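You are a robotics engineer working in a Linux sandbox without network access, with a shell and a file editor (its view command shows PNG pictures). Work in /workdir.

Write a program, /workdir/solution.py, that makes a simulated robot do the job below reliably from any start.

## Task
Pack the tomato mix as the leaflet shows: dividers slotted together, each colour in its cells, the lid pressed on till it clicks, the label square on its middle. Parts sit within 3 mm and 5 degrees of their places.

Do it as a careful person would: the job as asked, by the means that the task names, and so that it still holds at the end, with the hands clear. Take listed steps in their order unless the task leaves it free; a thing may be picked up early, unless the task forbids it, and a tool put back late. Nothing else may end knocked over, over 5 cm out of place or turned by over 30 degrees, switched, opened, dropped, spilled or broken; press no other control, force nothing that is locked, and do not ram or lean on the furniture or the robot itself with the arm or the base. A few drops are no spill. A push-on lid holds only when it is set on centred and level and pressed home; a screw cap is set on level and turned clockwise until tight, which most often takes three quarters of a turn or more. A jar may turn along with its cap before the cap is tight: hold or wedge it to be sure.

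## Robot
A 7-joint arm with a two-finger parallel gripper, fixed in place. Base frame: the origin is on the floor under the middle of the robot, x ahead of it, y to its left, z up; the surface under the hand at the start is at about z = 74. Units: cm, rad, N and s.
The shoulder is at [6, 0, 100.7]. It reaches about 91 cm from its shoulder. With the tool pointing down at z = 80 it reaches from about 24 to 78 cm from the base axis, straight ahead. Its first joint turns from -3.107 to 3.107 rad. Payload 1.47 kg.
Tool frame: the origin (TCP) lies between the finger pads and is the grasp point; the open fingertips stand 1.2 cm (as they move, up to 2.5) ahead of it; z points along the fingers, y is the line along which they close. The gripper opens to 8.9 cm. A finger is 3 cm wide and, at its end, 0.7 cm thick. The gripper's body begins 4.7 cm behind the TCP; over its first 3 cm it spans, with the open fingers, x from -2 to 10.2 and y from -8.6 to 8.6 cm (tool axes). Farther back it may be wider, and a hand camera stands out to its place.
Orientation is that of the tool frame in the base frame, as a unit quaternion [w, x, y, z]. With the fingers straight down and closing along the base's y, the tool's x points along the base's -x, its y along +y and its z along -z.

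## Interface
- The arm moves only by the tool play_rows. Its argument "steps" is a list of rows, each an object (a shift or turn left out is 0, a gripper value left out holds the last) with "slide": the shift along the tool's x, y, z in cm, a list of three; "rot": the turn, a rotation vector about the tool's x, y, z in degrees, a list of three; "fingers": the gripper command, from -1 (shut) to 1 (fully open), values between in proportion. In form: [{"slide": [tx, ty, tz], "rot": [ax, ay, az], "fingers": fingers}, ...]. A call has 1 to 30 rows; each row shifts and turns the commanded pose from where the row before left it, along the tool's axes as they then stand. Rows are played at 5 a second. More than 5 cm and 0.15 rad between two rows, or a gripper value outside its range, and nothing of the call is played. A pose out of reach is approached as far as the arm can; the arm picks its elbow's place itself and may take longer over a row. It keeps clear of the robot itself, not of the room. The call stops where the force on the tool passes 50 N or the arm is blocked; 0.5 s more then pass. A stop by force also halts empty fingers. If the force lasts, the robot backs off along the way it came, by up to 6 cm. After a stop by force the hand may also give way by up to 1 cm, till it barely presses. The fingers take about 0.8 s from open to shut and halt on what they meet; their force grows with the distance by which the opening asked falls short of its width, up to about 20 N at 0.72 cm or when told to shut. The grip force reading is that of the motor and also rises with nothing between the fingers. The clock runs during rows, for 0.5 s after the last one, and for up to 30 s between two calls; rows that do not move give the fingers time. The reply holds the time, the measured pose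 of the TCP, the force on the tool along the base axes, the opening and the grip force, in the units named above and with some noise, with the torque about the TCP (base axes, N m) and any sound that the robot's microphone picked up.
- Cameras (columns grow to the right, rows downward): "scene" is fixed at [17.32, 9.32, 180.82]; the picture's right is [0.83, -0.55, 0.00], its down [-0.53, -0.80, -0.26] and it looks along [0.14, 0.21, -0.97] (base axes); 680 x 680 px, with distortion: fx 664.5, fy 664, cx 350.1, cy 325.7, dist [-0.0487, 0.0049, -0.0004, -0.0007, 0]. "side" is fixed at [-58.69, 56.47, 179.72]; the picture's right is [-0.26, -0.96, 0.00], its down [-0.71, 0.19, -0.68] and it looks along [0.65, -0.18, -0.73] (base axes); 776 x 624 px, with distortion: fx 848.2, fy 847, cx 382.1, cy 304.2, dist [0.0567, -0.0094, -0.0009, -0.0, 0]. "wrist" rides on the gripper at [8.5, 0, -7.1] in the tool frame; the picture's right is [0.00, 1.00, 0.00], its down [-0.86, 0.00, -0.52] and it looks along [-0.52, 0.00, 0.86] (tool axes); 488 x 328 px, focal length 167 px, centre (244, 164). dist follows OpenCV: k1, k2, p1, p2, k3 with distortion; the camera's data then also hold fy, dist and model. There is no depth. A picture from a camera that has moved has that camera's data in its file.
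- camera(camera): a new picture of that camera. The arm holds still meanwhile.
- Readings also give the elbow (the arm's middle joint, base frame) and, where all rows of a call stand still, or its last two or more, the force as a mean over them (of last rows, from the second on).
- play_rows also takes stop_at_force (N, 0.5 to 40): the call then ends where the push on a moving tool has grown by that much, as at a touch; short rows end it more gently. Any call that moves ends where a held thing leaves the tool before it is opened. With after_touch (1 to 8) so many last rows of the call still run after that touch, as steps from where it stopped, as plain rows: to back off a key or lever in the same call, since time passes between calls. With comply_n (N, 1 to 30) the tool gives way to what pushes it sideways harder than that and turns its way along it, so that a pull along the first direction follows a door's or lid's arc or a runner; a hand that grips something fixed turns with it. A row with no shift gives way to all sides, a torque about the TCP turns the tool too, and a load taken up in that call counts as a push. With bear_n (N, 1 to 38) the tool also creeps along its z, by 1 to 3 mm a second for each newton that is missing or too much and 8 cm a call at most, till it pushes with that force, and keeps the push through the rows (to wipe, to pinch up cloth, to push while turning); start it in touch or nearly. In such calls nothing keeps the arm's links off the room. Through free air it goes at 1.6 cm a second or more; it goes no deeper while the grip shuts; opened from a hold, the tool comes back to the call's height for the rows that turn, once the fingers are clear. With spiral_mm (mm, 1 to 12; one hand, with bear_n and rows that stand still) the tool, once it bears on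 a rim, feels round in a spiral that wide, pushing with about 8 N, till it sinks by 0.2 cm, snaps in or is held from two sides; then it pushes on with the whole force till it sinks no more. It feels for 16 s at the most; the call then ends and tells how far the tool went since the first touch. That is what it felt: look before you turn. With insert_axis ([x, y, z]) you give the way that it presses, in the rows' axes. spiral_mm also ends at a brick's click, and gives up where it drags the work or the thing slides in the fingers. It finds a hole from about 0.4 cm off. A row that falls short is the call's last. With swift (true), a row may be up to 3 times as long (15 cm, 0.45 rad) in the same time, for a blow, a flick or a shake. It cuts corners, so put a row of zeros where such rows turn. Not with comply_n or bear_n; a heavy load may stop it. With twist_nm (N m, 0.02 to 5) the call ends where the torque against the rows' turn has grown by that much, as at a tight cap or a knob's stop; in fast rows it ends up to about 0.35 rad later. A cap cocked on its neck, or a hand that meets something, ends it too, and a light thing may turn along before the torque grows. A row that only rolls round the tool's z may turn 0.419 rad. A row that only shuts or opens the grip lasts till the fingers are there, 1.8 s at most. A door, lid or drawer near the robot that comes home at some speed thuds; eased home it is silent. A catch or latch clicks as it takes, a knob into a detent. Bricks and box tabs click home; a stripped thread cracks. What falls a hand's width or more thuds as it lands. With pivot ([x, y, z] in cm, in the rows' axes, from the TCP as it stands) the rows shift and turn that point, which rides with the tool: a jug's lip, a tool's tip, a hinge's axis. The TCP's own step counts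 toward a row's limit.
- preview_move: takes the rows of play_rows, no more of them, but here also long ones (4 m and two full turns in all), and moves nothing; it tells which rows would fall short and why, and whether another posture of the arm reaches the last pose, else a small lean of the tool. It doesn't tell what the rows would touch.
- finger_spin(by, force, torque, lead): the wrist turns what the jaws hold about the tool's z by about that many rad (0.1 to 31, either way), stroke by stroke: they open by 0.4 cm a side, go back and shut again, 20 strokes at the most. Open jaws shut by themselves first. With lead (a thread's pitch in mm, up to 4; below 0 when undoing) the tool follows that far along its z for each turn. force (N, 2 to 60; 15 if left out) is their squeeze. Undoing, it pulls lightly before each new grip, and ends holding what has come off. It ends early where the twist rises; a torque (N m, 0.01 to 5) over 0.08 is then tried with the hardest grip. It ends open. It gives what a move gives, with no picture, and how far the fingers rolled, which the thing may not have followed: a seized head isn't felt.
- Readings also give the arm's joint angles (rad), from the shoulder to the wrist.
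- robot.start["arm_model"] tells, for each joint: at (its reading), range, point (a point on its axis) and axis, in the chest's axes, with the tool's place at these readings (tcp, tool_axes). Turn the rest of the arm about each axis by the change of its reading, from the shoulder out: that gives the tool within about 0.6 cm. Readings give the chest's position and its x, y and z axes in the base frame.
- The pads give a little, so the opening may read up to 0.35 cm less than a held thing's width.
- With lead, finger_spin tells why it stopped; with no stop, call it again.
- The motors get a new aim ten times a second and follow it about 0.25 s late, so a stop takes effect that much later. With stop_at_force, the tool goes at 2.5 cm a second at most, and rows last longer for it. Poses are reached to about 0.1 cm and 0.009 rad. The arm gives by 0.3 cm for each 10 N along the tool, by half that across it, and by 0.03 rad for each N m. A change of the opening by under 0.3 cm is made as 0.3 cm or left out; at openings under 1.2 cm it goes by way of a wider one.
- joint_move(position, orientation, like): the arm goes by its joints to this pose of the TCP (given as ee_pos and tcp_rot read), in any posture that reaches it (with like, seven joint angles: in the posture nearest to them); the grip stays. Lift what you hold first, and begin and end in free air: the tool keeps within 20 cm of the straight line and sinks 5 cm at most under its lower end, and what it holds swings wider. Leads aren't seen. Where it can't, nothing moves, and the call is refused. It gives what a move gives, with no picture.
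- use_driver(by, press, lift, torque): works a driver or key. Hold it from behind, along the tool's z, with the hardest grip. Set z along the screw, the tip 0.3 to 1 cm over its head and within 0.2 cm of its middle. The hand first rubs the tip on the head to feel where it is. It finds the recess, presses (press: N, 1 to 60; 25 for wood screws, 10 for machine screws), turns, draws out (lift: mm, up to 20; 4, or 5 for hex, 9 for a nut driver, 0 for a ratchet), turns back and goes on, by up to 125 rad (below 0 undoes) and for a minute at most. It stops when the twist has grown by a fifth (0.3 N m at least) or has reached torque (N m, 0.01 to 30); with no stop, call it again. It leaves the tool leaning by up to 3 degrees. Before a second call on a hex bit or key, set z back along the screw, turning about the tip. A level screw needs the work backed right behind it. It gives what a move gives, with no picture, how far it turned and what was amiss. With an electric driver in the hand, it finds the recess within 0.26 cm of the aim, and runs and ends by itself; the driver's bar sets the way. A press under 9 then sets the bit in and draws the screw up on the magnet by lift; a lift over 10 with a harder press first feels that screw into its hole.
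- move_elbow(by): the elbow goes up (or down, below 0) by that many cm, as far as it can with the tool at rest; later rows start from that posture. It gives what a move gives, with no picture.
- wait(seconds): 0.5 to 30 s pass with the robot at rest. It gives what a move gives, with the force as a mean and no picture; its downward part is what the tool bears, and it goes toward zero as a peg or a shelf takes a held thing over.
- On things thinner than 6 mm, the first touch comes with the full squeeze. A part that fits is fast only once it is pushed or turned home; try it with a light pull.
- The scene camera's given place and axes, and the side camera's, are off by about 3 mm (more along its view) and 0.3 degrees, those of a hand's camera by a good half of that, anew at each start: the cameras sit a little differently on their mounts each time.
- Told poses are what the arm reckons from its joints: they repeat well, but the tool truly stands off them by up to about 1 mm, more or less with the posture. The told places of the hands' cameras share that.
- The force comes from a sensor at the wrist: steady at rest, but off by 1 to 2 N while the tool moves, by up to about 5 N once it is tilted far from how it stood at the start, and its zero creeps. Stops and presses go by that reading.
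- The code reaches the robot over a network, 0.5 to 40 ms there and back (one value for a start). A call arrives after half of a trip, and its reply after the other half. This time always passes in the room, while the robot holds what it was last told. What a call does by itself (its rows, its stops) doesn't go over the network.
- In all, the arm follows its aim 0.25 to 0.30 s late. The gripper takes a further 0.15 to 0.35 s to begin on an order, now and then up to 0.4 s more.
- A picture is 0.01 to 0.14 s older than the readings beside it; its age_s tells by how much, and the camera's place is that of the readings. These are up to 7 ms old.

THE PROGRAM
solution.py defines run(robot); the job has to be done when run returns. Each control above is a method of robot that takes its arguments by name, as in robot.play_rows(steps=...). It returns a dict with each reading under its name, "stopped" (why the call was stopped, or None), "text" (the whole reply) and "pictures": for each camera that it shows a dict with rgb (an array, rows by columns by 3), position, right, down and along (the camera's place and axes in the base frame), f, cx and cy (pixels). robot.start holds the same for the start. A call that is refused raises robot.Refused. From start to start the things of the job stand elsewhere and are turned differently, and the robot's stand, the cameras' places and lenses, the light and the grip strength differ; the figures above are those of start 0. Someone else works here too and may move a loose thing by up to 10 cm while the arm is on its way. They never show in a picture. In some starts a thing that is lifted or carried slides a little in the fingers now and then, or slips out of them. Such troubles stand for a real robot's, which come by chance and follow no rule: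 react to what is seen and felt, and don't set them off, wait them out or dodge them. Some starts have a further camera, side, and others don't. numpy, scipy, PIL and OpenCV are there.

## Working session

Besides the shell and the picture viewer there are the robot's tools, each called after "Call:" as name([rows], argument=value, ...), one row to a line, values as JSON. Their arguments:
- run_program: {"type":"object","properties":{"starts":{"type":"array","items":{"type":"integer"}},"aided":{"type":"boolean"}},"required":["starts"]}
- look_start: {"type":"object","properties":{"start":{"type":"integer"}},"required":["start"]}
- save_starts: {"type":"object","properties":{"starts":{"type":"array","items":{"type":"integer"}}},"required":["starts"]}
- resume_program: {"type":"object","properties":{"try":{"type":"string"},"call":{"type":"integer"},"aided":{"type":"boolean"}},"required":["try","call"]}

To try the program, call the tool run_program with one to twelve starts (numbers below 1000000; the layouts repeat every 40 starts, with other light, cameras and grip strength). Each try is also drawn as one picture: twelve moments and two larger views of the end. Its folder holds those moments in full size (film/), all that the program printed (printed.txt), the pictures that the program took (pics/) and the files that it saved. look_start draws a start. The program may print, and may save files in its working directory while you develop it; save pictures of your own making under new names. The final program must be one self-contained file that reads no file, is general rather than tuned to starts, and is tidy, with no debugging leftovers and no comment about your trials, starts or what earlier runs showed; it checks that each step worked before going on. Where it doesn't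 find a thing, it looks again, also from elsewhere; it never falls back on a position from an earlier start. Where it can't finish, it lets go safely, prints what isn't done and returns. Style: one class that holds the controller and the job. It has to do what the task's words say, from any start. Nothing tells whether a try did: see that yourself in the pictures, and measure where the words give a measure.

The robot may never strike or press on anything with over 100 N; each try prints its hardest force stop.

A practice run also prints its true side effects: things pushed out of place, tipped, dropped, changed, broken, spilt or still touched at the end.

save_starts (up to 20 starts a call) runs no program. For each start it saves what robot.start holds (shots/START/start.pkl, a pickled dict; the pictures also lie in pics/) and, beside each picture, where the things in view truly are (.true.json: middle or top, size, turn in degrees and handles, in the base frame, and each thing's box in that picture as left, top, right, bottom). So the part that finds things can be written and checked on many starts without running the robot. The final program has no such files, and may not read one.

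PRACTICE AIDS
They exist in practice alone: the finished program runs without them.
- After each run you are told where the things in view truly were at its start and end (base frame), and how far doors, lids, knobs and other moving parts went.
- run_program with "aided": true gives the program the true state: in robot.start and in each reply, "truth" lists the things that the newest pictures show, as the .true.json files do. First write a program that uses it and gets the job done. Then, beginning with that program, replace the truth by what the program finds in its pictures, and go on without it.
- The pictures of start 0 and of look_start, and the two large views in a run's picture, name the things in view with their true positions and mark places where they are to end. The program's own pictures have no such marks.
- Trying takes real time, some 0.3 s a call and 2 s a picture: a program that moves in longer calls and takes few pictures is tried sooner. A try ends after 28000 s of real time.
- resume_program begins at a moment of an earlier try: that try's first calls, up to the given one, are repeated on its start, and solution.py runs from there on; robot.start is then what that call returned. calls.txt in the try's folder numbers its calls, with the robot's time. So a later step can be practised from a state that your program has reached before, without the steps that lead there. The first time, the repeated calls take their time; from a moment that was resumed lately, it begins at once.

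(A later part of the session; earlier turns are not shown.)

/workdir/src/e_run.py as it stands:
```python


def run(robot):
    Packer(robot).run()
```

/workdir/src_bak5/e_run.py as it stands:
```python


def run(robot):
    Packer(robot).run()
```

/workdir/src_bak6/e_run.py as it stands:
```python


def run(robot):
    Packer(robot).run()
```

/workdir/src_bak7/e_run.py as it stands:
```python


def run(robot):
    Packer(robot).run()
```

Call:
run_program(starts=[139,111,112,113,136,138], aided=true)

```text
start 139: the program ran to its end; ended at 484 s after 349 calls; force stops 0; side effects: none; picture: runs/080_start139/film.png
truly, at the start (base frame, cm): long divider middle [45.9, -28.0, 76.1], turned -95.0 degrees; short divider middle [34.0, -27.0, 76.1], turned -95.0 degrees; short divider middle [38.0, -27.3, 76.1], turned -95.0 degrees; short divider middle [42.0, -27.7, 76.1], turned -95.0 degrees; cocktail tomato middle [38.1, 21.8, 76.0], turned -177.0 degrees; cocktail tomato middle [51.3, 29.4, 76.0], turned -130.0 degrees; cocktail tomato middle [30.9, 28.2, 76.0], turned -83.0 degrees; cocktail tomato middle [44.9, 22.2, 76.0], turned -36.0 degrees; cocktail tomato middle [51.7, 22.6, 76.0], turned 11.0 degrees; cocktail tomato middle [37.7, 28.6, 76.0], turned 58.0 degrees; cocktail tomato middle [44.5, 29.0, 76.0], turned 105.0 degrees; cocktail tomato middle [31.3, 21.4, 76.0], turned 152.0 degrees; tomato label middle [45.7, 39.7, 81.0], turned -59.0 degrees; domed lid middle [56.1, -23.9, 75.0], turned -88.0 degrees; cell punnet middle [45.5, 2.5, 76.6], turned -90.0 degrees; pulp tray middle [41.3, 25.4, 74.7], turned -87.0 degrees
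truly, at the end (base frame, cm): long divider middle [45.7, 2.4, 76.5], turned 90.0 degrees; short divider middle [45.7, 7.3, 76.5], turned 0.0 degrees; short divider middle [45.7, 2.4, 76.5], turned 0.0 degrees; short divider middle [45.7, -2.4, 76.5], turned 0.0 degrees; cocktail tomato middle [43.3, 9.6, 76.6], turned 144.0 degrees; cocktail tomato middle [48.0, -4.9, 76.6], turned -163.0 degrees; cocktail tomato middle [48.2, 9.6, 76.6], turned -133.0 degrees; cocktail tomato middle [43.2, -4.9, 76.6], turned -69.0 degrees; cocktail tomato middle [43.2, -0.1, 76.6], turned -14.0 degrees; cocktail tomato middle [48.1, 4.6, 76.6], turned 15.0 degrees; cocktail tomato middle [48.1, -0.1, 76.6], turned 73.0 degrees; cocktail tomato middle [43.1, 4.7, 76.6], turned 107.0 degrees; tomato label middle [45.6, 2.3, 80.0], turned -90.0 degrees; domed lid middle [45.7, 2.4, 79.0], turned 90.0 degrees; cell punnet middle [45.7, 2.4, 76.6], turned -90.0 degrees; pulp tray middle [41.3, 25.4, 74.7], turned -87.0 degrees
 lean 0 w 6.8 True 5N o4.65   held corr 0.00 err [0.13 0.09 0.17] tilt 0   held corr 0.00 err [ 0.16 -0.02  0.11] tilt 0 T78.11   heard snap call 287

   label skew 0 pitch 20 [ 1.1  0.4 -0.   2.7  0.6 -1.2 -1.6] [ 0.02 -0.07  0.1 ] bent [-0.05  0.03] true [-0.09  0.51] punnet [0.02 0.02] true [-0.09  0.11] seen [0.14 0.  ]  => label (0.10 -0.10 z80.0 y0 t0) lid (0.00 0.00 z79.0 y0 t0)
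The tomato mix is packed.
t 483.5 calls 347 [0, 43, 67, 91, 115, 133, 161, 179, 197, 215, 233, 251, 269, 289]

start 111: the program ran to its end; ended at 491 s after 349 calls; force stops 0; side effects: none; picture: runs/080_start111/film.png
truly, at the start (base frame, cm): long divider middle [26.5, -60.2, 76.1], turned -132.0 degrees; short divider middle [17.6, -52.2, 76.1], turned -132.0 degrees; short divider middle [20.6, -54.9, 76.1], turned -132.0 degrees; short divider middle [23.5, -57.6, 76.1], turned -132.0 degrees; cocktail tomato middle [58.3, -24.6, 76.0], turned 140.0 degrees; cocktail tomato middle [73.1, -28.0, 76.0], turned -173.0 degrees; cocktail tomato middle [57.4, -15.0, 76.0], turned -126.0 degrees; cocktail tomato middle [63.6, -28.9, 76.0], turned -79.0 degrees; cocktail tomato middle [68.8, -33.2, 76.0], turned -32.0 degrees; cocktail tomato middle [62.7, -19.3, 76.0], turned 15.0 degrees; cocktail tomato middle [67.9, -23.7, 76.0], turned 62.0 degrees; cocktail tomato middle [53.1, -20.3, 76.0], turned 109.0 degrees; tomato label middle [86.2, -20.1, 81.0], turned -163.0 degrees; domed lid middle [32.8, -80.2, 75.0], turned -62.0 degrees; pulp tray middle [63.1, -24.1, 74.7], turned -130.0 degrees; cell punnet middle [48.1, -44.5, 76.6], turned -135.0 degrees
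truly, at the end (base frame, cm): long divider middle [48.3, -44.6, 76.5], turned -135.0 degrees; short divider middle [48.3, -44.6, 76.5], turned -45.0 degrees; short divider middle [44.9, -48.0, 76.5], turned -45.0 degrees; short divider middle [51.7, -41.1, 76.5], turned -45.0 degrees; cocktail tomato middle [51.7, -37.9, 76.6], turned 121.0 degrees; cocktail tomato middle [44.8, -51.4, 76.6], turned 173.0 degrees; cocktail tomato middle [55.1, -41.2, 76.6], turned -153.0 degrees; cocktail tomato middle [41.5, -48.0, 76.6], turned -97.0 degrees; cocktail tomato middle [44.9, -44.6, 76.6], turned -42.0 degrees; cocktail tomato middle [51.7, -44.5, 76.6], turned -6.0 degrees; cocktail tomato middle [48.4, -47.9, 76.6], turned 35.0 degrees; cocktail tomato middle [48.3, -41.2, 76.6], turned 90.0 degrees; tomato label middle [48.4, -44.5, 80.0], turned -133.0 degrees; domed lid middle [48.3, -44.6, 79.0], turned -135.0 degrees; cell punnet middle [48.3, -44.6, 76.6], turned -135.0 degrees; pulp tray middle [63.1, -24.1, 74.7], turned -130.0 degrees
an 0 w 6.8 True 27N o5.21   held corr 0.00 err [0.06 0.02 0.08] tilt 0   held corr 0.00 err [0.03 0.   0.01] tilt 0 T78.06   heard snap call 291

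   label skew 10 pitch 15 [ 0.1  1.  -0.   1.1 -1.5  1.1  0.5] [-0.12  0.06  0.1 ] bent [-0.08  0.04] true [-0.06  0.38] punnet [ 0.04 -0.03] true [ 0.02 -0.12] seen [-0.13  0.13]  => label (-0.14 0.00 z80.0 y2 t0) lid (0.00 0.00 z79.0 y0 t0)
The tomato mix is packed.
t 491.4 calls 349 [0, 43, 67, 91, 115, 133, 151, 169, 187, 205, 223, 241, 259, 293]

start 112: the program ran to its end; ended at 505 s after 364 calls; force stops 0; side effects: none; picture: runs/080_start112/film.png
truly, at the start (base frame, cm): long divider middle [65.0, 10.9, 76.1], turned -68.0 degrees; short divider middle [53.9, 6.4, 76.1], turned -68.0 degrees; short divider middle [57.6, 7.9, 76.1], turned -68.0 degrees; short divider middle [61.3, 9.4, 76.1], turned -68.0 degrees; cocktail tomato middle [36.7, 53.7, 76.0], turned -129.0 degrees; cocktail tomato middle [40.1, 68.5, 76.0], turned -82.0 degrees; cocktail tomato middle [27.2, 52.7, 76.0], turned -35.0 degrees; cocktail tomato middle [41.1, 59.0, 76.0], turned 12.0 degrees; cocktail tomato middle [45.4, 64.2, 76.0], turned 59.0 degrees; cocktail tomato middle [31.5, 58.0, 76.0], turned 106.0 degrees; cocktail tomato middle [35.8, 63.3, 76.0], turned 153.0 degrees; cocktail tomato middle [32.4, 48.4, 76.0], turned -160.0 degrees; tomato label middle [15.5, 66.9, 81.0], turned -54.0 degrees; domed lid middle [67.8, 25.1, 75.0], turned -44.0 degrees; cell punnet middle [44.5, 33.9, 76.6], turned -45.0 degrees; pulp tray middle [36.3, 58.5, 74.7], turned -39.0 degrees
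truly, at the end (base frame, cm): long divider middle [44.5, 34.2, 76.5], turned -45.0 degrees; short divider middle [48.0, 30.8, 76.5], turned 45.0 degrees; short divider middle [41.1, 37.6, 76.5], turned 45.0 degrees; short divider middle [44.6, 34.2, 76.5], turned 45.0 degrees; cocktail tomato middle [37.7, 37.5, 76.6], turned -140.0 degrees; cocktail tomato middle [51.3, 30.6, 76.6], turned -93.0 degrees; cocktail tomato middle [44.5, 30.6, 76.6], turned -66.0 degrees; cocktail tomato middle [48.1, 27.3, 76.6], turned 0.0 degrees; cocktail tomato middle [41.2, 40.9, 76.6], turned 45.0 degrees; cocktail tomato middle [44.5, 37.6, 76.6], turned 77.0 degrees; cocktail tomato middle [48.0, 34.2, 76.6], turned 132.0 degrees; cocktail tomato middle [41.1, 34.2, 76.6], turned -169.0 degrees; tomato label middle [44.6, 34.1, 80.0], turned -45.0 degrees; domed lid middle [44.6, 34.1, 79.0], turned -45.0 degrees; cell punnet middle [44.6, 34.1, 76.6], turned -45.0 degrees; pulp tray middle [36.3, 58.5, 74.7], turned -39.0 degrees
r 66 lean 0 w 6.8 True 5N o4.60   held corr 0.00 err [-0.01  0.   -0.14] tilt 2   held corr 0.00 err [-0.02  0.03 -0.12] tilt 2 T78.04   heard snap call 306

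   label skew 0 pitch 20 [ 1.5  0.5  0.4  1.9 -1.7  1.2  0.8] [-0.13  0.    0.1 ] bent [0.06 0.53] true [0.07 0.4 ] punnet [0.02 0.13] true [0.   0.05] seen [0.06 0.08]  => label (0.00 0.00 z80.0 y0 t0) lid (0.00 0.00 z79.0 y0 t0)
The tomato mix is packed.
t 505.3 calls 364 [0, 43, 67, 91, 115, 133, 151, 169, 187, 205, 223, 241, 259, 308]

start 113: the program ran to its end; ended at 479 s after 356 calls; force stops 0; side effects: none; picture: runs/080_start113/film.png
truly, at the start (base frame, cm): long divider middle [46.2, -29.5, 76.1], turned -94.0 degrees; short divider middle [34.3, -28.6, 76.1], turned -94.0 degrees; short divider middle [38.3, -28.9, 76.1], turned -94.0 degrees; short divider middle [42.2, -29.2, 76.1], turned -94.0 degrees; cocktail tomato middle [46.7, 22.4, 76.0], turned 173.0 degrees; cocktail tomato middle [61.0, 27.4, 76.0], turned -140.0 degrees; cocktail tomato middle [40.8, 30.0, 76.0], turned -93.0 degrees; cocktail tomato middle [53.4, 21.5, 76.0], turned -46.0 degrees; cocktail tomato middle [60.2, 20.6, 76.0], turned 1.0 degrees; cocktail tomato middle [47.5, 29.1, 76.0], turned 48.0 degrees; cocktail tomato middle [54.3, 28.2, 76.0], turned 95.0 degrees; cocktail tomato middle [39.9, 23.3, 76.0], turned 142.0 degrees; tomato label middle [42.5, 45.8, 81.0], turned -108.0 degrees; domed lid middle [65.6, -27.6, 75.0], turned -166.0 degrees; pulp tray middle [50.5, 25.3, 74.7], turned -97.0 degrees; narrow label dispenser middle [47.9, 44.0, 77.6], turned -108.0 degrees
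truly, at the end (base frame, cm): long divider middle [50.6, 2.6, 76.5], turned 90.0 degrees; short divider middle [50.7, 7.4, 76.5], turned 0.0 degrees; short divider middle [50.7, 2.5, 76.5], turned 0.0 degrees; short divider middle [50.6, -2.3, 76.5], turned 0.0 degrees; cocktail tomato middle [48.4, 9.6, 76.6], turned 142.0 degrees; cocktail tomato middle [52.9, -4.7, 76.6], turned -169.0 degrees; cocktail tomato middle [53.1, 9.6, 76.6], turned -137.0 degrees; cocktail tomato middle [48.2, -4.8, 76.6], turned -73.0 degrees; cocktail tomato middle [48.3, 0.0, 76.6], turned -21.0 degrees; cocktail tomato middle [53.1, 4.7, 76.6], turned 10.0 degrees; cocktail tomato middle [53.0, 0.0, 76.6], turned 67.0 degrees; cocktail tomato middle [48.3, 4.8, 76.6], turned 108.0 degrees; tomato label middle [50.6, 2.5, 80.0], turned -91.0 degrees; domed lid middle [50.6, 2.5, 79.0], turned -90.0 degrees; cell punnet middle [50.6, 2.5, 76.6], turned -90.0 degrees; pulp tray middle [50.5, 25.3, 74.7], turned -97.0 degrees
r [-0.08  0.03  0.14] tilt 0   held corr 0.00 err [-0.05 -0.05  0.44] tilt 0 T78.52 T78.83 T78.71 T78.98 T78.49 T78.93 T79.01 T78.48   heard snap call 298

   label skew 0 pitch 20 [ 1.4  0.6 -0.   1.8 -1.2  1.5  0.8] [0.09 0.11 0.1 ] bent [0.04 0.07] true [-0.05  0.45] punnet [0.03 0.03] true [-0.04 -0.05] seen [0.05 0.02]  => label (0.00 0.00 z80.0 y-1 t0) lid (0.00 0.00 z79.0 y0 t0)
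The tomato mix is packed.
t 478.9 calls 356 [0, 43, 67, 91, 115, 133, 151, 169, 187, 205, 223, 241, 259, 300]

start 136: the program ran to its end; ended at 536 s after 384 calls; force stops 0; side effects: none; picture: runs/080_start136/film.png
truly, at the start (base frame, cm): long divider middle [46.6, -27.4, 76.1], turned -89.0 degrees; short divider middle [34.6, -27.5, 76.1], turned -89.0 degrees; short divider middle [38.6, -27.5, 76.1], turned -89.0 degrees; short divider middle [42.6, -27.4, 76.1], turned -89.0 degrees; cocktail tomato middle [41.2, 20.2, 76.0], turned 170.0 degrees; cocktail tomato middle [55.7, 24.6, 76.0], turned -143.0 degrees; cocktail tomato middle [35.6, 28.1, 76.0], turned -96.0 degrees; cocktail tomato middle [47.9, 19.0, 76.0], turned -49.0 degrees; cocktail tomato middle [54.6, 17.9, 76.0], turned -2.0 degrees; cocktail tomato middle [42.3, 26.9, 76.0], turned 45.0 degrees; cocktail tomato middle [49.0, 25.7, 76.0], turned 92.0 degrees; cocktail tomato middle [34.5, 21.4, 76.0], turned 139.0 degrees; tomato label middle [40.0, 41.8, 81.0], turned -106.0 degrees; domed lid middle [63.7, -37.7, 75.0], turned -128.0 degrees; narrow label dispenser middle [45.5, 40.2, 77.6], turned -106.0 degrees; pulp tray middle [45.1, 23.0, 74.7], turned -100.0 degrees
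truly, at the end (base frame, cm): long divider middle [45.6, -2.5, 76.5], turned -90.0 degrees; short divider middle [45.7, -7.3, 76.5], turned 0.0 degrees; short divider middle [45.7, 2.3, 76.5], turned 0.0 degrees; short divider middle [45.7, -2.5, 76.5], turned 0.0 degrees; cocktail tomato middle [43.2, 4.8, 76.6], turned 145.0 degrees; cocktail tomato middle [48.0, -9.7, 76.6], turned -172.0 degrees; cocktail tomato middle [48.0, 4.6, 76.6], turned -147.0 degrees; cocktail tomato middle [43.2, -9.7, 76.6], turned -69.0 degrees; cocktail tomato middle [43.2, -5.0, 76.6], turned -23.0 degrees; cocktail tomato middle [48.1, -0.2, 76.6], turned 6.0 degrees; cocktail tomato middle [48.0, -4.9, 76.6], turned 67.0 degrees; cocktail tomato middle [43.3, -0.1, 76.6], turned 107.0 degrees; tomato label middle [45.5, -2.5, 80.0], turned -90.0 degrees; domed lid middle [45.6, -2.5, 79.0], turned 90.0 degrees; cell punnet middle [45.6, -2.5, 76.6], turned -90.0 degrees; divider rack middle [40.6, -27.4, 74.7], turned -89.0 degrees
an 0 w 6.8 True 6N o4.60   held corr 0.00 err [-0.11  0.01  0.15] tilt 0   held corr 0.00 err [-0.19 -0.06  0.13] tilt 0 T78.05   heard snap call 326

   label skew 0 pitch 20 [ 1.5  0.4 -0.   2.  -1.2  1.4  0.9] [ 0.04 -0.08  0.1 ] bent [-0.03 -0.01] true [0.   0.57] punnet [0.04 0.08] true [0.   0.27] seen [ 0.03 -0.13]  => label (0.00 -0.10 z80.0 y0 t0) lid (0.00 0.00 z79.0 y0 t0)
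The tomato mix is packed.
t 535.9 calls 384 [0, 43, 111, 140, 164, 182, 200, 218, 236, 254, 272, 290, 308, 328]

start 138: the program ran to its end; ended at 541 s after 395 calls; force stops 0; side effects: none; picture: runs/080_start138/film.png
truly, at the start (base frame, cm): long divider middle [62.3, 18.2, 76.1], turned -48.0 degrees; short divider middle [53.4, 10.2, 76.1], turned -48.0 degrees; short divider middle [56.4, 12.9, 76.1], turned -48.0 degrees; short divider middle [59.3, 15.6, 76.1], turned -48.0 degrees; cocktail tomato middle [31.1, 49.2, 76.0], turned -129.0 degrees; cocktail tomato middle [34.4, 64.0, 76.0], turned -82.0 degrees; cocktail tomato middle [21.5, 48.2, 76.0], turned -35.0 degrees; cocktail tomato middle [35.4, 54.4, 76.0], turned 12.0 degrees; cocktail tomato middle [39.7, 59.7, 76.0], turned 59.0 degrees; cocktail tomato middle [25.8, 53.5, 76.0], turned 106.0 degrees; cocktail tomato middle [30.1, 58.7, 76.0], turned 153.0 degrees; cocktail tomato middle [26.7, 43.9, 76.0], turned -160.0 degrees; tomato label middle [27.6, 70.8, 81.0], turned -39.0 degrees; domed lid middle [85.3, 31.7, 75.0], turned -92.0 degrees; cell punnet middle [48.1, 37.5, 76.6], turned -45.0 degrees; divider rack middle [57.8, 14.2, 74.7], turned -48.0 degrees
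truly, at the end (base frame, cm): long divider middle [48.1, 37.6, 76.5], turned -45.0 degrees; short divider middle [48.1, 37.7, 76.5], turned 45.0 degrees; short divider middle [44.7, 41.0, 76.5], turned 45.0 degrees; short divider middle [51.5, 34.2, 76.5], turned 46.0 degrees; cocktail tomato middle [41.3, 41.0, 76.6], turned -141.0 degrees; cocktail tomato middle [55.0, 34.3, 76.6], turned -97.0 degrees; cocktail tomato middle [44.6, 44.3, 76.6], turned -64.0 degrees; cocktail tomato middle [51.5, 30.8, 76.6], turned -4.0 degrees; cocktail tomato middle [48.2, 34.3, 76.6], turned 48.0 degrees; cocktail tomato middle [48.3, 41.0, 76.6], turned 82.0 degrees; cocktail tomato middle [51.6, 37.7, 76.6], turned 128.0 degrees; cocktail tomato middle [44.7, 37.6, 76.6], turned -178.0 degrees; tomato label middle [48.0, 37.6, 80.0], turned -44.0 degrees; domed lid middle [48.1, 37.6, 79.0], turned 135.0 degrees; cell punnet middle [48.1, 37.6, 76.6], turned -45.0 degrees; pulp tray middle [30.6, 53.9, 74.7], turned -39.0 degrees
0 w 6.8 True 16N o5.20   held corr 0.00 err [ 0.06 -0.03 -0.01] tilt 0   held corr 0.00 err [0.02 0.03 0.06] tilt 0 T78.08   heard snap call 332

   label skew 0 pitch 20 [ 1.6  0.7 -0.   1.9  0.9 -0.9 -2. ] [ 0.01 -0.04  0.1 ] bent [-0.02  0.07] true [-0.12  0.47] punnet [ 0.02 -0.  ] true [-0.06  0.12] seen [-0.02  0.02]  => label (-0.07 -0.07 z80.0 y1 t0) lid (0.00 0.00 z79.0 y0 t0)
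The tomato mix is packed.
t 540.8 calls 395 [0, 43, 67, 91, 115, 133, 162, 180, 198, 216, 234, 252, 270, 334]
```

```bash
cd /workdir && sh mk.sh run && wc -l solution.py && awk 'length>120' solution.py | wc -l && python3 -m pyflakes solution.py; cat mk.sh; cat src/e_run.py
```

```text
1662 solution.py
1662 solution.py
0
cd /workdir; cat src/a_head.py src/b_motion.py src/c_eyes.py src/d_job.py src/e_${1:-dev}.py > solution.py; [ "${1:-dev}" = dev ] && cat src/drop.py src/exp.py >> solution.py; python3 -m py_compile solution.py; wc -l solution.py


def run(robot):
    Packer(robot).run()
python3.13: No module named pyflakes
```

```bash
cd /workdir && sed -n 1,560p solution.py
```

```text
"""Packs the tomato mix: dividers, tomatoes, lid and label. Units: cm, rad, N."""
from functools import partial
from itertools import product
from types import SimpleNamespace

import cv2
import numpy as np
from scipy.optimize import minimize
from scipy.spatial.transform import Rotation

UP = np.array([0.0, 0.0, 1.0])
LEVEL = np.eye(3)
QUARTER = np.pi / 2

# The robot.
OPEN = 8.9                   # widest opening of the jaws
TIP = 2.48                   # from the TCP to the ends of the shut fingers
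TIP_HALF = 1.2               # half the width of a fingertip
MAST = np.array([-10.3, 17.0])
SCOOP = np.radians(40)       # dip of the fingers when they get under a flat divider
LEANS = np.radians([0, 5, 10, 15, 20, 30, 40, 50])

# Heights of the table and of what stands on it.
TABLE = 74.0
RIM = TABLE + 4.6            # the punnet's rim
RACKED = TABLE + 3.6         # top edge of a divider in the rack
SEATED = TABLE + 4.0         # top edge of a divider in the punnet
IN_TRAY = TABLE + 2.0        # middle of a tomato in the tray
IN_CELL = TABLE + 2.6        # middle of a tomato in its cell
CLOSED = TABLE + 6.0         # top of the lid once it has clicked
DISPENSED = TABLE + 7.05     # the label on its dispenser
CLEAR = TABLE + 12.0         # the TCP travels at least this high

# Sizes of the parts.
PUNNET = (19.8, 10.0, 4.0)
LID = (20.5, 10.8, 2.1)
SKIRT = 0.35                 # height of the lid's outer wall
BOSS = 5.2                   # width of the lid's raised middle
LONG, SHORT, DIVIDER_HEIGHT = 19.0, 9.3, 3.0
BITE = {LONG: 1.5, SHORT: 1.0}   # how deep the fingers take a divider
PITCH = 4.8                  # from cell to cell
RACK_PITCH = 4.0             # from slot to slot
STAND = 12.5                 # so far before the punnet's middle the table is bare
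TOMATO = 1.7                 # radius
FORWARD = 0.07               # seen from behind, a tomato in its cell seems to lie so much farther forward
LABEL = 6.0                  # length
HINGE = 0.7                  # from the label's middle to where its held part bends
CREEP = 0.04                 # the label comes to lie so far behind its aim
DOTS = 1.12                  # from the label's middle to its row of dots
LEAFLET = (42.0, 13.5, 26.5)  # width, and how far back and up it reaches from its foot

# The leaflet's plan as the robot sees it, from left to right: first the front row, then the back row.
PLAN = (('red', 'yellow', 'green', 'orange'), ('green', 'orange', 'red', 'yellow'))


def unit(heading):
    return np.array([np.cos(heading), np.sin(heading), 0.0])


def heading_of(vector):
    return np.arctan2(vector[1], vector[0])


def wrap(angle, period=2 * np.pi):
    return (angle + period / 2) % period - period / 2


def turn(vector):
    return cv2.Rodrigues(np.asarray(vector, float))[0]


def turn_of(matrix):
    return Rotation.from_matrix(matrix).as_rotvec()


def at_height(point, z):
    return np.array([point[0], point[1], z], float)


def apart(a, b):
    """The level distance between two points."""
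    return np.hypot(a[0] - b[0], a[1] - b[1])


def corners(xs, ys, zs):
    return np.array(list(product(xs, ys, zs)), float)


def hand(heading, lean=(0.0, 0.0)):
    """Tool axes: fingers down, camera toward heading, then tipped toward the level vector lean."""
    x = unit(heading)
    return turn([lean[1], -lean[0], 0]) @ np.column_stack([x, np.cross(-UP, x), -UP])


def unhand(R):
    """The heading and lean from which hand() makes these tool axes."""
    level = np.hypot(R[0, 2], R[1, 2])
    lean = R[:2, 2] * np.arctan2(level, -R[2, 2]) / max(level, 1e-9)
    return heading_of(turn([-lean[1], lean[0], 0]) @ R[:, 0]), lean


def sideways(heading, pitch):
    """Tool axes: fingers toward heading and dipped by pitch, one above the other."""
    return hand(heading + QUARTER, unit(heading) * (QUARTER - pitch))


class Packer:
    """The controller and the job. A step that goes wrong raises RuntimeError and is tried again."""

    def __init__(self, robot):
        self.robot = robot
        start = robot.start
        self.sounds = ''
        self.random = np.random.default_rng(0)
        self.read(start)
        self.aim = (self.p, self.R)

        model, chest = start['arm_model'], np.array(start['chest position'])
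        self.rest = np.array(model['at'])
        self.limits = np.array(model['range']) + [0.1, -0.1]
        self.joint_points = np.array(model['point']) + chest
        self.joint_axes = np.array(model['axis']) / np.linalg.norm(model['axis'], axis=1)[:, None]
        self.rest_pose = (np.array(model['tcp']) + chest,
                          Rotation.from_matrix(np.transpose(model['tool_axes'])).as_matrix())
        self.shoulder = self.joint_points[1]

        wrist, scene = start['pictures']['wrist'], start['pictures']['scene']
        self.mount = self.R.T @ (wrist['position'] - self.p)
        self.mount_axes = np.array([wrist['right'], wrist['down'], wrist['along']]) @ self.R
        self.mount_error = np.zeros(6)
        eye, sight = np.array(scene['position']), np.array(scene['along'])
        self.centre = eye + sight * (TABLE - eye[2]) / sight[2]
        self.gains = {}          # each camera's white balance
        self.overview = None     # the last picture of the whole table
        self.punnet = None       # (x, y, heading) of the punnet's rim
        self.leaflet = None      # the middle and heading of its foot
        self.grip = None         # the tool's pose in the frame of the held part
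        self.taken_at = None     # the tool's pose when it took that part
        self.tries = 0           # how often the step in work has gone wrong
        self.trail = []          # where the part in work was seen or left the fingers, latest last
        self.slot = None         # place and heading of the last divider taken from the rack
        self.seated = []         # length and place of each divider in the punnet
        self.label = None        # how the label sits in the fingers
        self.lid_rest = None     # the lid's place and heading while it rests loose on the punnet

    # ---------------------------------------------------------------- the arm's geometry

    def forward(self, q):
        """The tool's place and axes, and the joints' points and axes, at joint angles q."""
        R, t, points, axes = np.eye(3), np.zeros(3), [], []
        for point, axis, angle in zip(self.joint_points, self.joint_axes, q - self.rest):
            points.append(R @ point + t)
            axes.append(R @ axis)
            step = turn(axis * angle)
            t, R = t + R @ (point - step @ point), R @ step
        return R @ self.rest_pose[0] + t, R @ self.rest_pose[1], np.array(points), np.array(axes)

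    def inverse(self, p, R, seed=None):
        """Joint angles near seed (elbow up if left out) that reach the pose, or None."""
        if seed is None:
            seed = [self.azimuth(p), 0.3, 0, 1.5, 0, 1.2, wrap(self.azimuth(p) - unhand(R)[0])]
        q = np.array(seed, float)
        for k in range(80):
            now, axes_now, points, axes = self.forward(q)
            miss = np.r_[(p - now) / 30, cv2.Rodrigues(R @ axes_now.T)[0].ravel()]
            jacobian = np.vstack([np.cross(axes, now - points).T / 30, axes.T])
            solver = jacobian.T @ np.linalg.inv(jacobian @ jacobian.T + 1e-3 * np.eye(6))
            change = solver @ miss
            if k < 50:
                change += (np.eye(7) - solver @ jacobian)[:, 2] * (seed[2] - q[2]) / 2
            size = np.abs(change).max()
            q = np.clip(q + change * 0.3 / max(size, 0.3), *self.limits.T)
            if size < 1e-4:
                break
        return q if np.linalg.norm(miss) < 2e-3 else None

    def azimuth(self, point):
        return heading_of(point - self.shoulder)

    def easy(self, point, heading):
        """Of heading and its opposite, the one that twists the wrist less at point."""
        return self.azimuth(point) + wrap(heading - self.azimuth(point), np.pi)

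    def reaches(self, p, R, margin=0.8):
        return self.inverse(p + margin * unit(self.azimuth(p)), R) is not None

    def clears_leaflet(self, p, R):
        if self.leaflet is None:
            return True
        body = np.r_[corners((0, 5, 10.2), (-2.5, 2.5), (-4.7,)), corners((-2, 2), (-8.6, 8.6), (-4.7,))]
        foot, heading = self.leaflet
        (right, back, up), (width, depth, height) = ((p + body @ R.T - foot) @ turn(UP * heading)).T, LEAFLET
        return np.all((np.abs(right) > width / 2 + 1.5) | (back < up * depth / height - 1))

    def pointing_at(self, point, back, heading):
        """The most upright pose in reach that has point on the tool's axis, back cm ahead of the TCP."""
        for lean in LEANS:
            R = hand(heading, unit(self.azimuth(point)) * lean)
            p = point - R[:, 2] * back
            if self.clears_leaflet(p, R) and self.reaches(p + UP * 4, R):
                return p, R
        raise RuntimeError('it is out of reach')

    def in_plane(self, point, back, heading, pivot):
        """As pointing_at, but the tool leans within the upright plane of that heading. Where that is not
        enough, the plane tips about its line at height pivot. Gives the pose, and the pose before tipping."""
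        axis, middle = -unit(heading) * np.sign(wrap(heading - self.azimuth(point))), at_height(point, pivot)
        for tip, lean in sorted(product(LEANS[:4], LEANS), key=lambda pair: 5 * pair[0] + pair[1]):
            R, tipping = hand(heading, unit(heading) * lean), turn(axis * tip)
            p = point - R[:, 2] * back
            pose = middle + tipping @ (p - middle), tipping @ R
            if self.reaches(pose[0] + UP * 4, pose[1]):
                return pose, (p, R)
        raise RuntimeError('it is out of reach')

    @staticmethod
    def tip(width):
        """How far the fingertips stand ahead of the TCP at an opening."""
        return np.interp(width, [3.6, 4.5, 5.3, 6.7, OPEN], [TIP, 2.37, 2.28, 1.97, 1.28])

    # ---------------------------------------------------------------- moving

    def read(self, reply):
        """Keeps a reply's readings and tells whether its move ended at a touch."""
        self.p = np.array(reply['ee_pos'], float)
        self.R = Rotation.from_quat(np.roll(reply['tcp_rot'], -1)).as_matrix()
        self.q = np.array(reply['joint angles'])
        self.opening = reply['opening']
        self.sounds += str(reply.get('heard') or '')
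        stopped = reply.get('stopped')
        if not stopped or 'changed by as much' in stopped:
            return bool(stopped)
        self.aim = (self.p, self.R)
        if 'left the tool' in stopped:
            self.grip = self.label = None
            self.trail.append(self.p)
            raise RuntimeError('it slipped out of the fingers')
        raise RuntimeError(f'the arm stopped: {stopped}')

    def line(self, start, end, step):
        """Poses from start to end, a row apart. Wide turns go the way that spares the wrist."""
        (p0, R0), (p1, R1) = start, end
        (h0, lean0), (h1, lean1) = unhand(R0), unhand(R1)
        a0 = self.azimuth(p0)
        a1 = a0 + wrap(self.azimuth(p1) - a0)
        h0, h1 = a0 + wrap(h0 - a0), a1 + wrap(h1 - a1)
        twist = turn_of(R0.T @ R1)
        angle = np.linalg.norm(twist)
        if angle + abs(a1 - a0) < 0.6 or angle < 1.0 and abs(h1 - h0) < np.pi:
            n = int(max(np.linalg.norm(p1 - p0) / step, angle / min(0.14, step / 10))) + 1
            return [(p0 + (p1 - p0) * t, R0 @ turn(twist * t)) for t in np.arange(1, n + 1) / n]
        n = int(max(np.linalg.norm(p1 - p0) / step, np.hypot(h1 - h0, apart(lean1, lean0)) / 0.13)) + 1
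        return [(p0 + (p1 - p0) * t, hand(h0 + (h1 - h0) * t, lean0 + (lean1 - lean0) * t))
                for t in np.arange(1, n + 1) / n]

    def go(self, *way, step=4.0, width=None, touch=None):
        """Moves through points or poses, step cm a row at most.
        With touch (N), tells whether a contact ended the move."""
        poses = [self.aim]
        for goal in way:
            poses += self.line(poses[-1], goal if isinstance(goal, tuple) else (goal, poses[-1][1]), step)
        rows = [{'slide': (Ra.T @ (pb - pa)).tolist(), 'rot': np.degrees(turn_of(Ra.T @ Rb)).tolist()}
                for (pa, Ra), (pb, Rb) in zip(poses, poses[1:])]
        if width is not None:
            rows[0]['fingers'] = self.fingers(width)
        guard = {'stop_at_force': touch} if touch else {}
        for k in range(0, len(rows), 30):
            if self.read(self.robot.play_rows(steps=rows[k:k + 30], **guard)):
                start, course = poses[0][0], poses[-1][0] - poses[0][0]
                self.aim = (start + course * ((self.p - start) @ course) / (course @ course), poses[-1][1])
                return True
        self.aim = poses[-1]
        short = np.linalg.norm(self.p - self.aim[0]) > 1.5 or np.linalg.norm(turn_of(self.R.T @ self.aim[1])) > 0.25
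        if short and not touch:
            self.aim = (self.p, self.R)
            raise RuntimeError('the arm fell short of its aim')
        return False

    def rise(self, by, **how):
        self.go(self.aim[0] + UP * by, **how)

    def lower(self, z, force=4.0, step=0.2):
        """Lowers the TCP to z, or till it is stopped twice at one height; tells whether it was."""
        last = np.inf
        for _ in range(8):
            if self.aim[0][2] < z + 0.05 or not self.go(at_height(self.aim[0], z), step=step, touch=force):
                return False
            if last - self.p[2] < 0.12:
                break
            last = self.p[2]
        return True

    def travel(self, p, R, height=CLEAR, **how):
        """Up, across at no less than height, and down to the pose."""
        way = [at_height(self.aim[0], height)] if self.aim[0][2] < height - 0.1 else []
        if p[2] < height - 0.1:
            way.append((at_height(p, height), R))
        self.go(*way, (p, R), **how)

    def swing(self, p, R, q=None):
        """Goes to a pose by the joints, well above everything on the table."""
        if self.aim[0][2] < CLEAR + 4:
            self.go(at_height(self.aim[0], CLEAR + 4.5) - 2 * unit(self.azimuth(self.aim[0])))
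        q = self.inverse(p, R) if q is None else q
        if q is None:
            raise RuntimeError('it is out of reach')
        self.by_joints(p, R, q)

    def by_joints(self, p, R, q, splits=5):
        """A move that the robot refuses in one piece is made in two halves."""
        quaternion = np.roll(Rotation.from_matrix(R).as_quat(), 1)
        try:
            self.read(self.robot.joint_move(position=p.tolist(), orientation=quaternion.tolist(), like=q.tolist()))
        except self.robot.Refused:
            if not splits:
                raise
            posture = (self.q + q) / 2
            midway, axes = self.forward(posture)[:2]
            self.by_joints(at_height(midway, max(midway[2], CLEAR + 4)), axes, posture, splits - 1)
            self.by_joints(p, R, q, splits - 1)
        self.aim = (p, R)

    @staticmethod
    def fingers(width):
        return float(np.clip(2 * width / OPEN - 1, -1, 1))

    def jaws(self, width):
        self.read(self.robot.play_rows(steps=[{'fingers': self.fingers(width)}]))
        return self.opening

    # ---------------------------------------------------------------- holding a part

    def hold(self, place, heading, pose=None):
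        """Notes that the held part is at place with that heading, with the tool at pose or where it is now."""
        (p, R), back = pose or self.aim, turn(-UP * heading)
        self.grip = (back @ (p - place), back @ R)

    def held(self):
        """The held part's place and heading."""
        spin = self.aim[1] @ self.grip[1].T
        return self.aim[0] - spin @ self.grip[0], heading_of(spin[:, 0])

    def carrying(self, place, heading):
        """The tool's pose that puts the held part at place with that heading."""
        spin = turn(UP * heading)
        return place + spin @ self.grip[0], spin @ self.grip[1]

    def pinch(self, p, R, width, squeeze, holds):
        """Comes down on a part with the jaws at width and closes them to squeeze.
        They must then read an opening within the range holds."""
        self.go((p + UP * 3.5, R), width=width)
        self.jaws(width)
        if self.lower(p[2], step=0.5) and self.p[2] > p[2] + 0.4:
            raise RuntimeError('the fingers met something on the way down')
        if not holds[0] < self.jaws(squeeze) < holds[1]:
            self.jaws(width)
            raise RuntimeError('the fingers missed it')
        self.taken_at = (p, R, width)

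    def release(self, width):
        self.grip = None
        self.trail.append(self.p)
        self.jaws(width)

    def let_go(self):
        """Sets what is held back where it was taken, and raises the hand. A label stays in the fingers."""
        if self.grip is not None:
            p, R, width = self.taken_at
            self.travel(p + UP * 4, R, step=2.0)
            self.lower(p[2], step=0.4)
            self.release(width)
        self.go(at_height(self.aim[0], max(self.aim[0][2], CLEAR)))
        if self.label is None:
            self.jaws(OPEN)
        self.swing(*self.lookout())

    # ---------------------------------------------------------------- pictures

    def prepare(self, shot, camera, width):
        """A picture in units of the table's brightness, with its corrected camera."""
        origin = np.array(shot['position'], float)
        axes = np.array([shot['right'], shot['down'], shot['along']], float)
        pic = SimpleNamespace(
            rgb=shot['rgb'].astype(np.float32), origin=origin, axes=axes,
            focal=np.array([shot['f'], shot.get('fy', shot['f'])]),
            middle=np.array([shot['cx'], shot['cy']]), dist=shot.get('dist'),
            free=np.ones(shot['rgb'].shape[:2], np.uint8))
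        if camera == 'wrist':
            pic.R = axes.T @ self.mount_axes
            pic.p = origin - pic.R @ self.mount
            pic.origin = origin + pic.R @ self.mount_error[:3]
            pic.axes = axes @ pic.R @ turn(-self.mount_error[3:]) @ pic.R.T
            self.mask_fingers(pic, width)
        if camera not in self.gains:
            self.gains[camera] = self.table_colour(pic)
        pic.rgb /= self.gains[camera]
        return pic

    def blank(self, pic, vertices):
        """Takes a convex body out of the picture's plain view."""
        cv2.fillConvexPoly(pic.free, cv2.convexHull(np.int32(np.round(self.project(pic, vertices)))), 0)

    def mask_fingers(self, pic, width):
        tip, half = self.tip(width), width / 2
        parts = [corners((-1.3, 1.3), (half - 0.1, half + 0.8), (tip - 2.2, tip + 0.1)),
                 corners((-1.5, 1.5), (half - 0.1, half + 1.4), (tip - 4.6, tip - 1.9)),
                 np.r_[corners((-1.9, 1.9), (half - 0.1, half + 1.9), (tip - 3.9,)),
                       corners((-1.9, 1.9), (0.4, half + 5.5), (-5.5,))]]
        for part, side in product(parts, (1, -1)):
            self.blank(pic, pic.p + (part * [1, side, 1]) @ pic.R.T)
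        pic.free[int(self.project(pic, pic.p + pic.R @ [3.0, 0, -4.7])[0, 1]):] = 0

    def table_colour(self, pic):
        """The bare table, which is a slightly bluish grey, sets the white balance."""
        rgb, seen = self.ortho(pic, at_height(self.centre, TABLE), 0.0, (30, 30), 0.5)
        pixels = rgb[seen]
        level = pixels.mean(1)
        low, high = np.percentile(level, (15, 45))
        return np.float32(np.median(pixels[(level >= low) & (level <= high)], 0) / [0.95, 1.0, 1.04])

    @staticmethod
    def project(pic, points):
        local = (np.reshape(points, (-1, 3)) - pic.origin) @ pic.axes.T
        xy = local[:, :2] / np.maximum(local[:, 2:], 0.1)
        if pic.dist is not None:
            k1, k2, p1, p2, k3 = pic.dist
            x, y = np.clip(xy, -1.5, 1.5).T
            rr = x * x + y * y
            radial = 1 + rr * (k1 + rr * (k2 + rr * k3))
            xy = np.column_stack([x * radial + 2 * p1 * x * y + p2 * (rr + 2 * x * x),
                                  y * radial + 2 * p2 * x * y + p1 * (rr + 2 * y * y)])
        return xy * pic.focal + pic.middle

    @staticmethod
    def sample(pic, uv):
        """Colours at a grid of pixel places, and which of them are in plain view."""
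        uv = np.float32(uv)
        return (cv2.remap(pic.rgb, uv, None, cv2.INTER_LINEAR, borderMode=cv2.BORDER_REPLICATE),
                cv2.remap(pic.free, uv, None, cv2.INTER_NEAREST) > 0)

    def lookup(self, pic, layer, points):
        """What a layer of the picture holds at a grid of points."""
        return cv2.remap(layer, np.float32(self.project(pic, points).reshape(len(points), -1, 2)), None,
                         cv2.INTER_LINEAR)

    def ortho(self, pic, centre, heading, half, res):
        """The level plane round centre as seen from above; its columns run along heading."""
        u, v = (np.arange(-round(h / res), round(h / res) + 1) * res for h in half)
        points = centre + u[None, :, None] * unit(heading) + v[:, None, None] * unit(heading + QUARTER)
        return self.sample(pic, self.project(pic, points).reshape(len(v), len(u), 2))

    def sweep(self, pic, centre, radius, margin, res, headings, features, score):
        """The best (score, place, heading) of a pattern within radius of centre."""
        layers = np.float32(features(*self.ortho(pic, centre, 0.0, (radius + margin,) * 2, res)))
        n = len(layers) // 2
        rows, cols = np.mgrid[-n:n + 1, -n:n + 1]
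        outside = np.hypot(rows, cols) * res > radius
        best = (-np.inf, centre, 0.0)
        for heading in headings:
            matrix = cv2.getRotationMatrix2D((n, n), np.degrees(heading), 1)
            turned = cv2.warpAffine(layers, matrix, (2 * n + 1,) * 2)

            def box(layer, du, dv, u=0.0, v=0.0):
                size = tuple(2 * int(d / res / 2) + 1 for d in (du, dv))
                return np.roll(cv2.blur(layer, size), (-round(v / res), -round(u / res)), (0, 1))

            scores = score(turned, box)
            scores[outside] = -np.inf
            i, j = np.unravel_index(np.argmax(scores), scores.shape)
            if scores[i, j] > best[0]:
                shift = (j - n) * unit(heading) + (i - n) * unit(heading + QUARTER)
                best = (scores[i, j], centre + shift * res, heading)
        return best

    def fit_outline(self, pics, shape, x, spread, channel, contrast, use=None):
        """Fits the outline of the convex body shape(x, pic) to the edges at which channel rises
        toward its inside. Returns x and the share of the outline that was found."""
        start = x = np.array(x, float)
        spread = np.array(spread, float)
        share = 0.0
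        for reach in (6, 3, 2):
            marks = [self.edge_marks(pic, shape(x, pic), channel, reach, use) for pic in pics]
            weight = np.concatenate([np.clip(m.strength / contrast, 0, 1) ** 2 for m in marks])
            if len(weight) < 8:
                return x, 0.0

            def misses(x):
                return np.concatenate([
                    np.sum((self.project(pic, m.mix @ shape(x, pic)) - m.found) * m.normal, 1)
                    for pic, m in zip(pics, marks)])

            for scale in (reach / 2, reach / 3, reach / 4, reach / 4):
                miss = misses(x)
                slope = np.column_stack([(misses(x + d) - miss) / 0.01 for d in np.diag(spread * 0.01)])
                w = weight / (1 + (miss / scale) ** 2) ** 2
                step = np.linalg.solve(slope.T @ (slope * w[:, None]) + np.eye(len(x)),
                                       slope.T @ (w * miss) + (x - start) / spread)
                x = x - step * spread
            share = np.mean((np.abs(misses(x)) < 1.0) & (weight > 0.25))
        return x, share

    def edge_marks(self, pic, vertices, channel, reach, use):
        """Points along a convex body's outline, each with the nearest edge across it."""
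        uv = self.project(pic, vertices)
        hull = cv2.convexHull(np.float32(uv), returnPoints=False).ravel()
        mix, normal = [np.zeros((0, len(uv)))], [np.zeros((0, 2))]
        for a, b in zip(hull, np.roll(hull, -1)):
            along = uv[b] - uv[a]
            length = np.linalg.norm(along)
            if length < 1 or (use is not None and not (use[a] and use[b])):
                continue
            count = int(np.clip(length / 3, 1, 80))
            t = (np.arange(count) + 0.5) / count
            mix.append(np.outer(1 - t, np.eye(len(uv))[a]) + np.outer(t, np.eye(len(uv))[b]))
            across = np.array([-along[1], along[0]]) / length
            normal.append(np.tile(across * np.sign(across @ (uv.mean(0) - uv[a])), (count, 1)))
        mix, normal = np.concatenate(mix), np.concatenate(normal)
        if not len(mix):
            return SimpleNamespace(mix=mix, normal=normal, found=normal, strength=np.zeros(0))
        steps = np.arange(-reach - 1.5, reach + 1.6, 0.5)
        points = self.project(pic, mix @ vertices)
        grid = points[:, None] + normal[:, None] * steps[:, None]
        views = [self.sample(pic, grid + k * normal[:, None, ::-1] * [1, -1]) for k in (-1, 0, 1)]
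        profile = channel(np.mean([rgb for rgb, _ in views], 0))
        rise, steps = profile[:, 4:] - profile[:, :-4], steps[2:-2]
        k = 1 + np.argmax((rise * np.exp(-0.5 * (steps / reach) ** 2))[:, 1:-1], 1)
        before, peak, after = (rise[np.arange(len(k)), k + d] for d in (-1, 0, 1))
        fine = np.clip((after - before) / np.maximum(2 * (2 * peak - before - after), 1e-6), -1, 1)
        found = points + normal * (steps[k] + 0.5 * fine)[:, None]
        seen = views[1][1].all(1)
        return SimpleNamespace(mix=mix[seen], normal=normal[seen], found=found[seen], strength=peak[seen])

    def fit_pose(self, merit, places, tilts, spread):
        """The place and axes with the best merit(places, axes): a random search that narrows. It begins at
        places, at any heading, rolled and pitched by up to tilts."""
        turns = Rotation.from_euler('xyz', self.random.uniform(-1, 1, (len(places), 3)) * [*tilts, QUARTER])
        for scale in np.geomspace(1, 0.03, 24):
            parents = np.resize(np.argsort(-merit(places, turns.as_matrix()))[:60], 1200)
            change = scale * self.random.normal(size=(1200, 6)) * self.random.uniform(size=(1200, 1)) * spread
            change[:60] = 0
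            places = places[parents] + turns[parents].apply(change[:, :3])
            turns = turns[parents] * Rotation.from_rotvec(change[:, 3:])
        return places[0], turns[0].as_matrix()

    # ---------------------------------------------------------------- finding the parts

    @staticmethod
    def blue(rgb):
        return rgb[..., 2] - rgb[..., 0]

    @staticmethod
    def tint(rgb):
        """Red against blue whatever the shade: above 0 for card, below 0 for the punnet."""
        return (rgb[..., 0] - rgb[..., 2]) / (rgb[..., 0] + rgb[..., 2] + 0.1)

    @staticmethod
    def placed(vertices, x, z):
        return vertices @ turn(UP * x[2]).T + [x[0], x[1], z]

    def spot_punnet(self, pic, near, radius):
```

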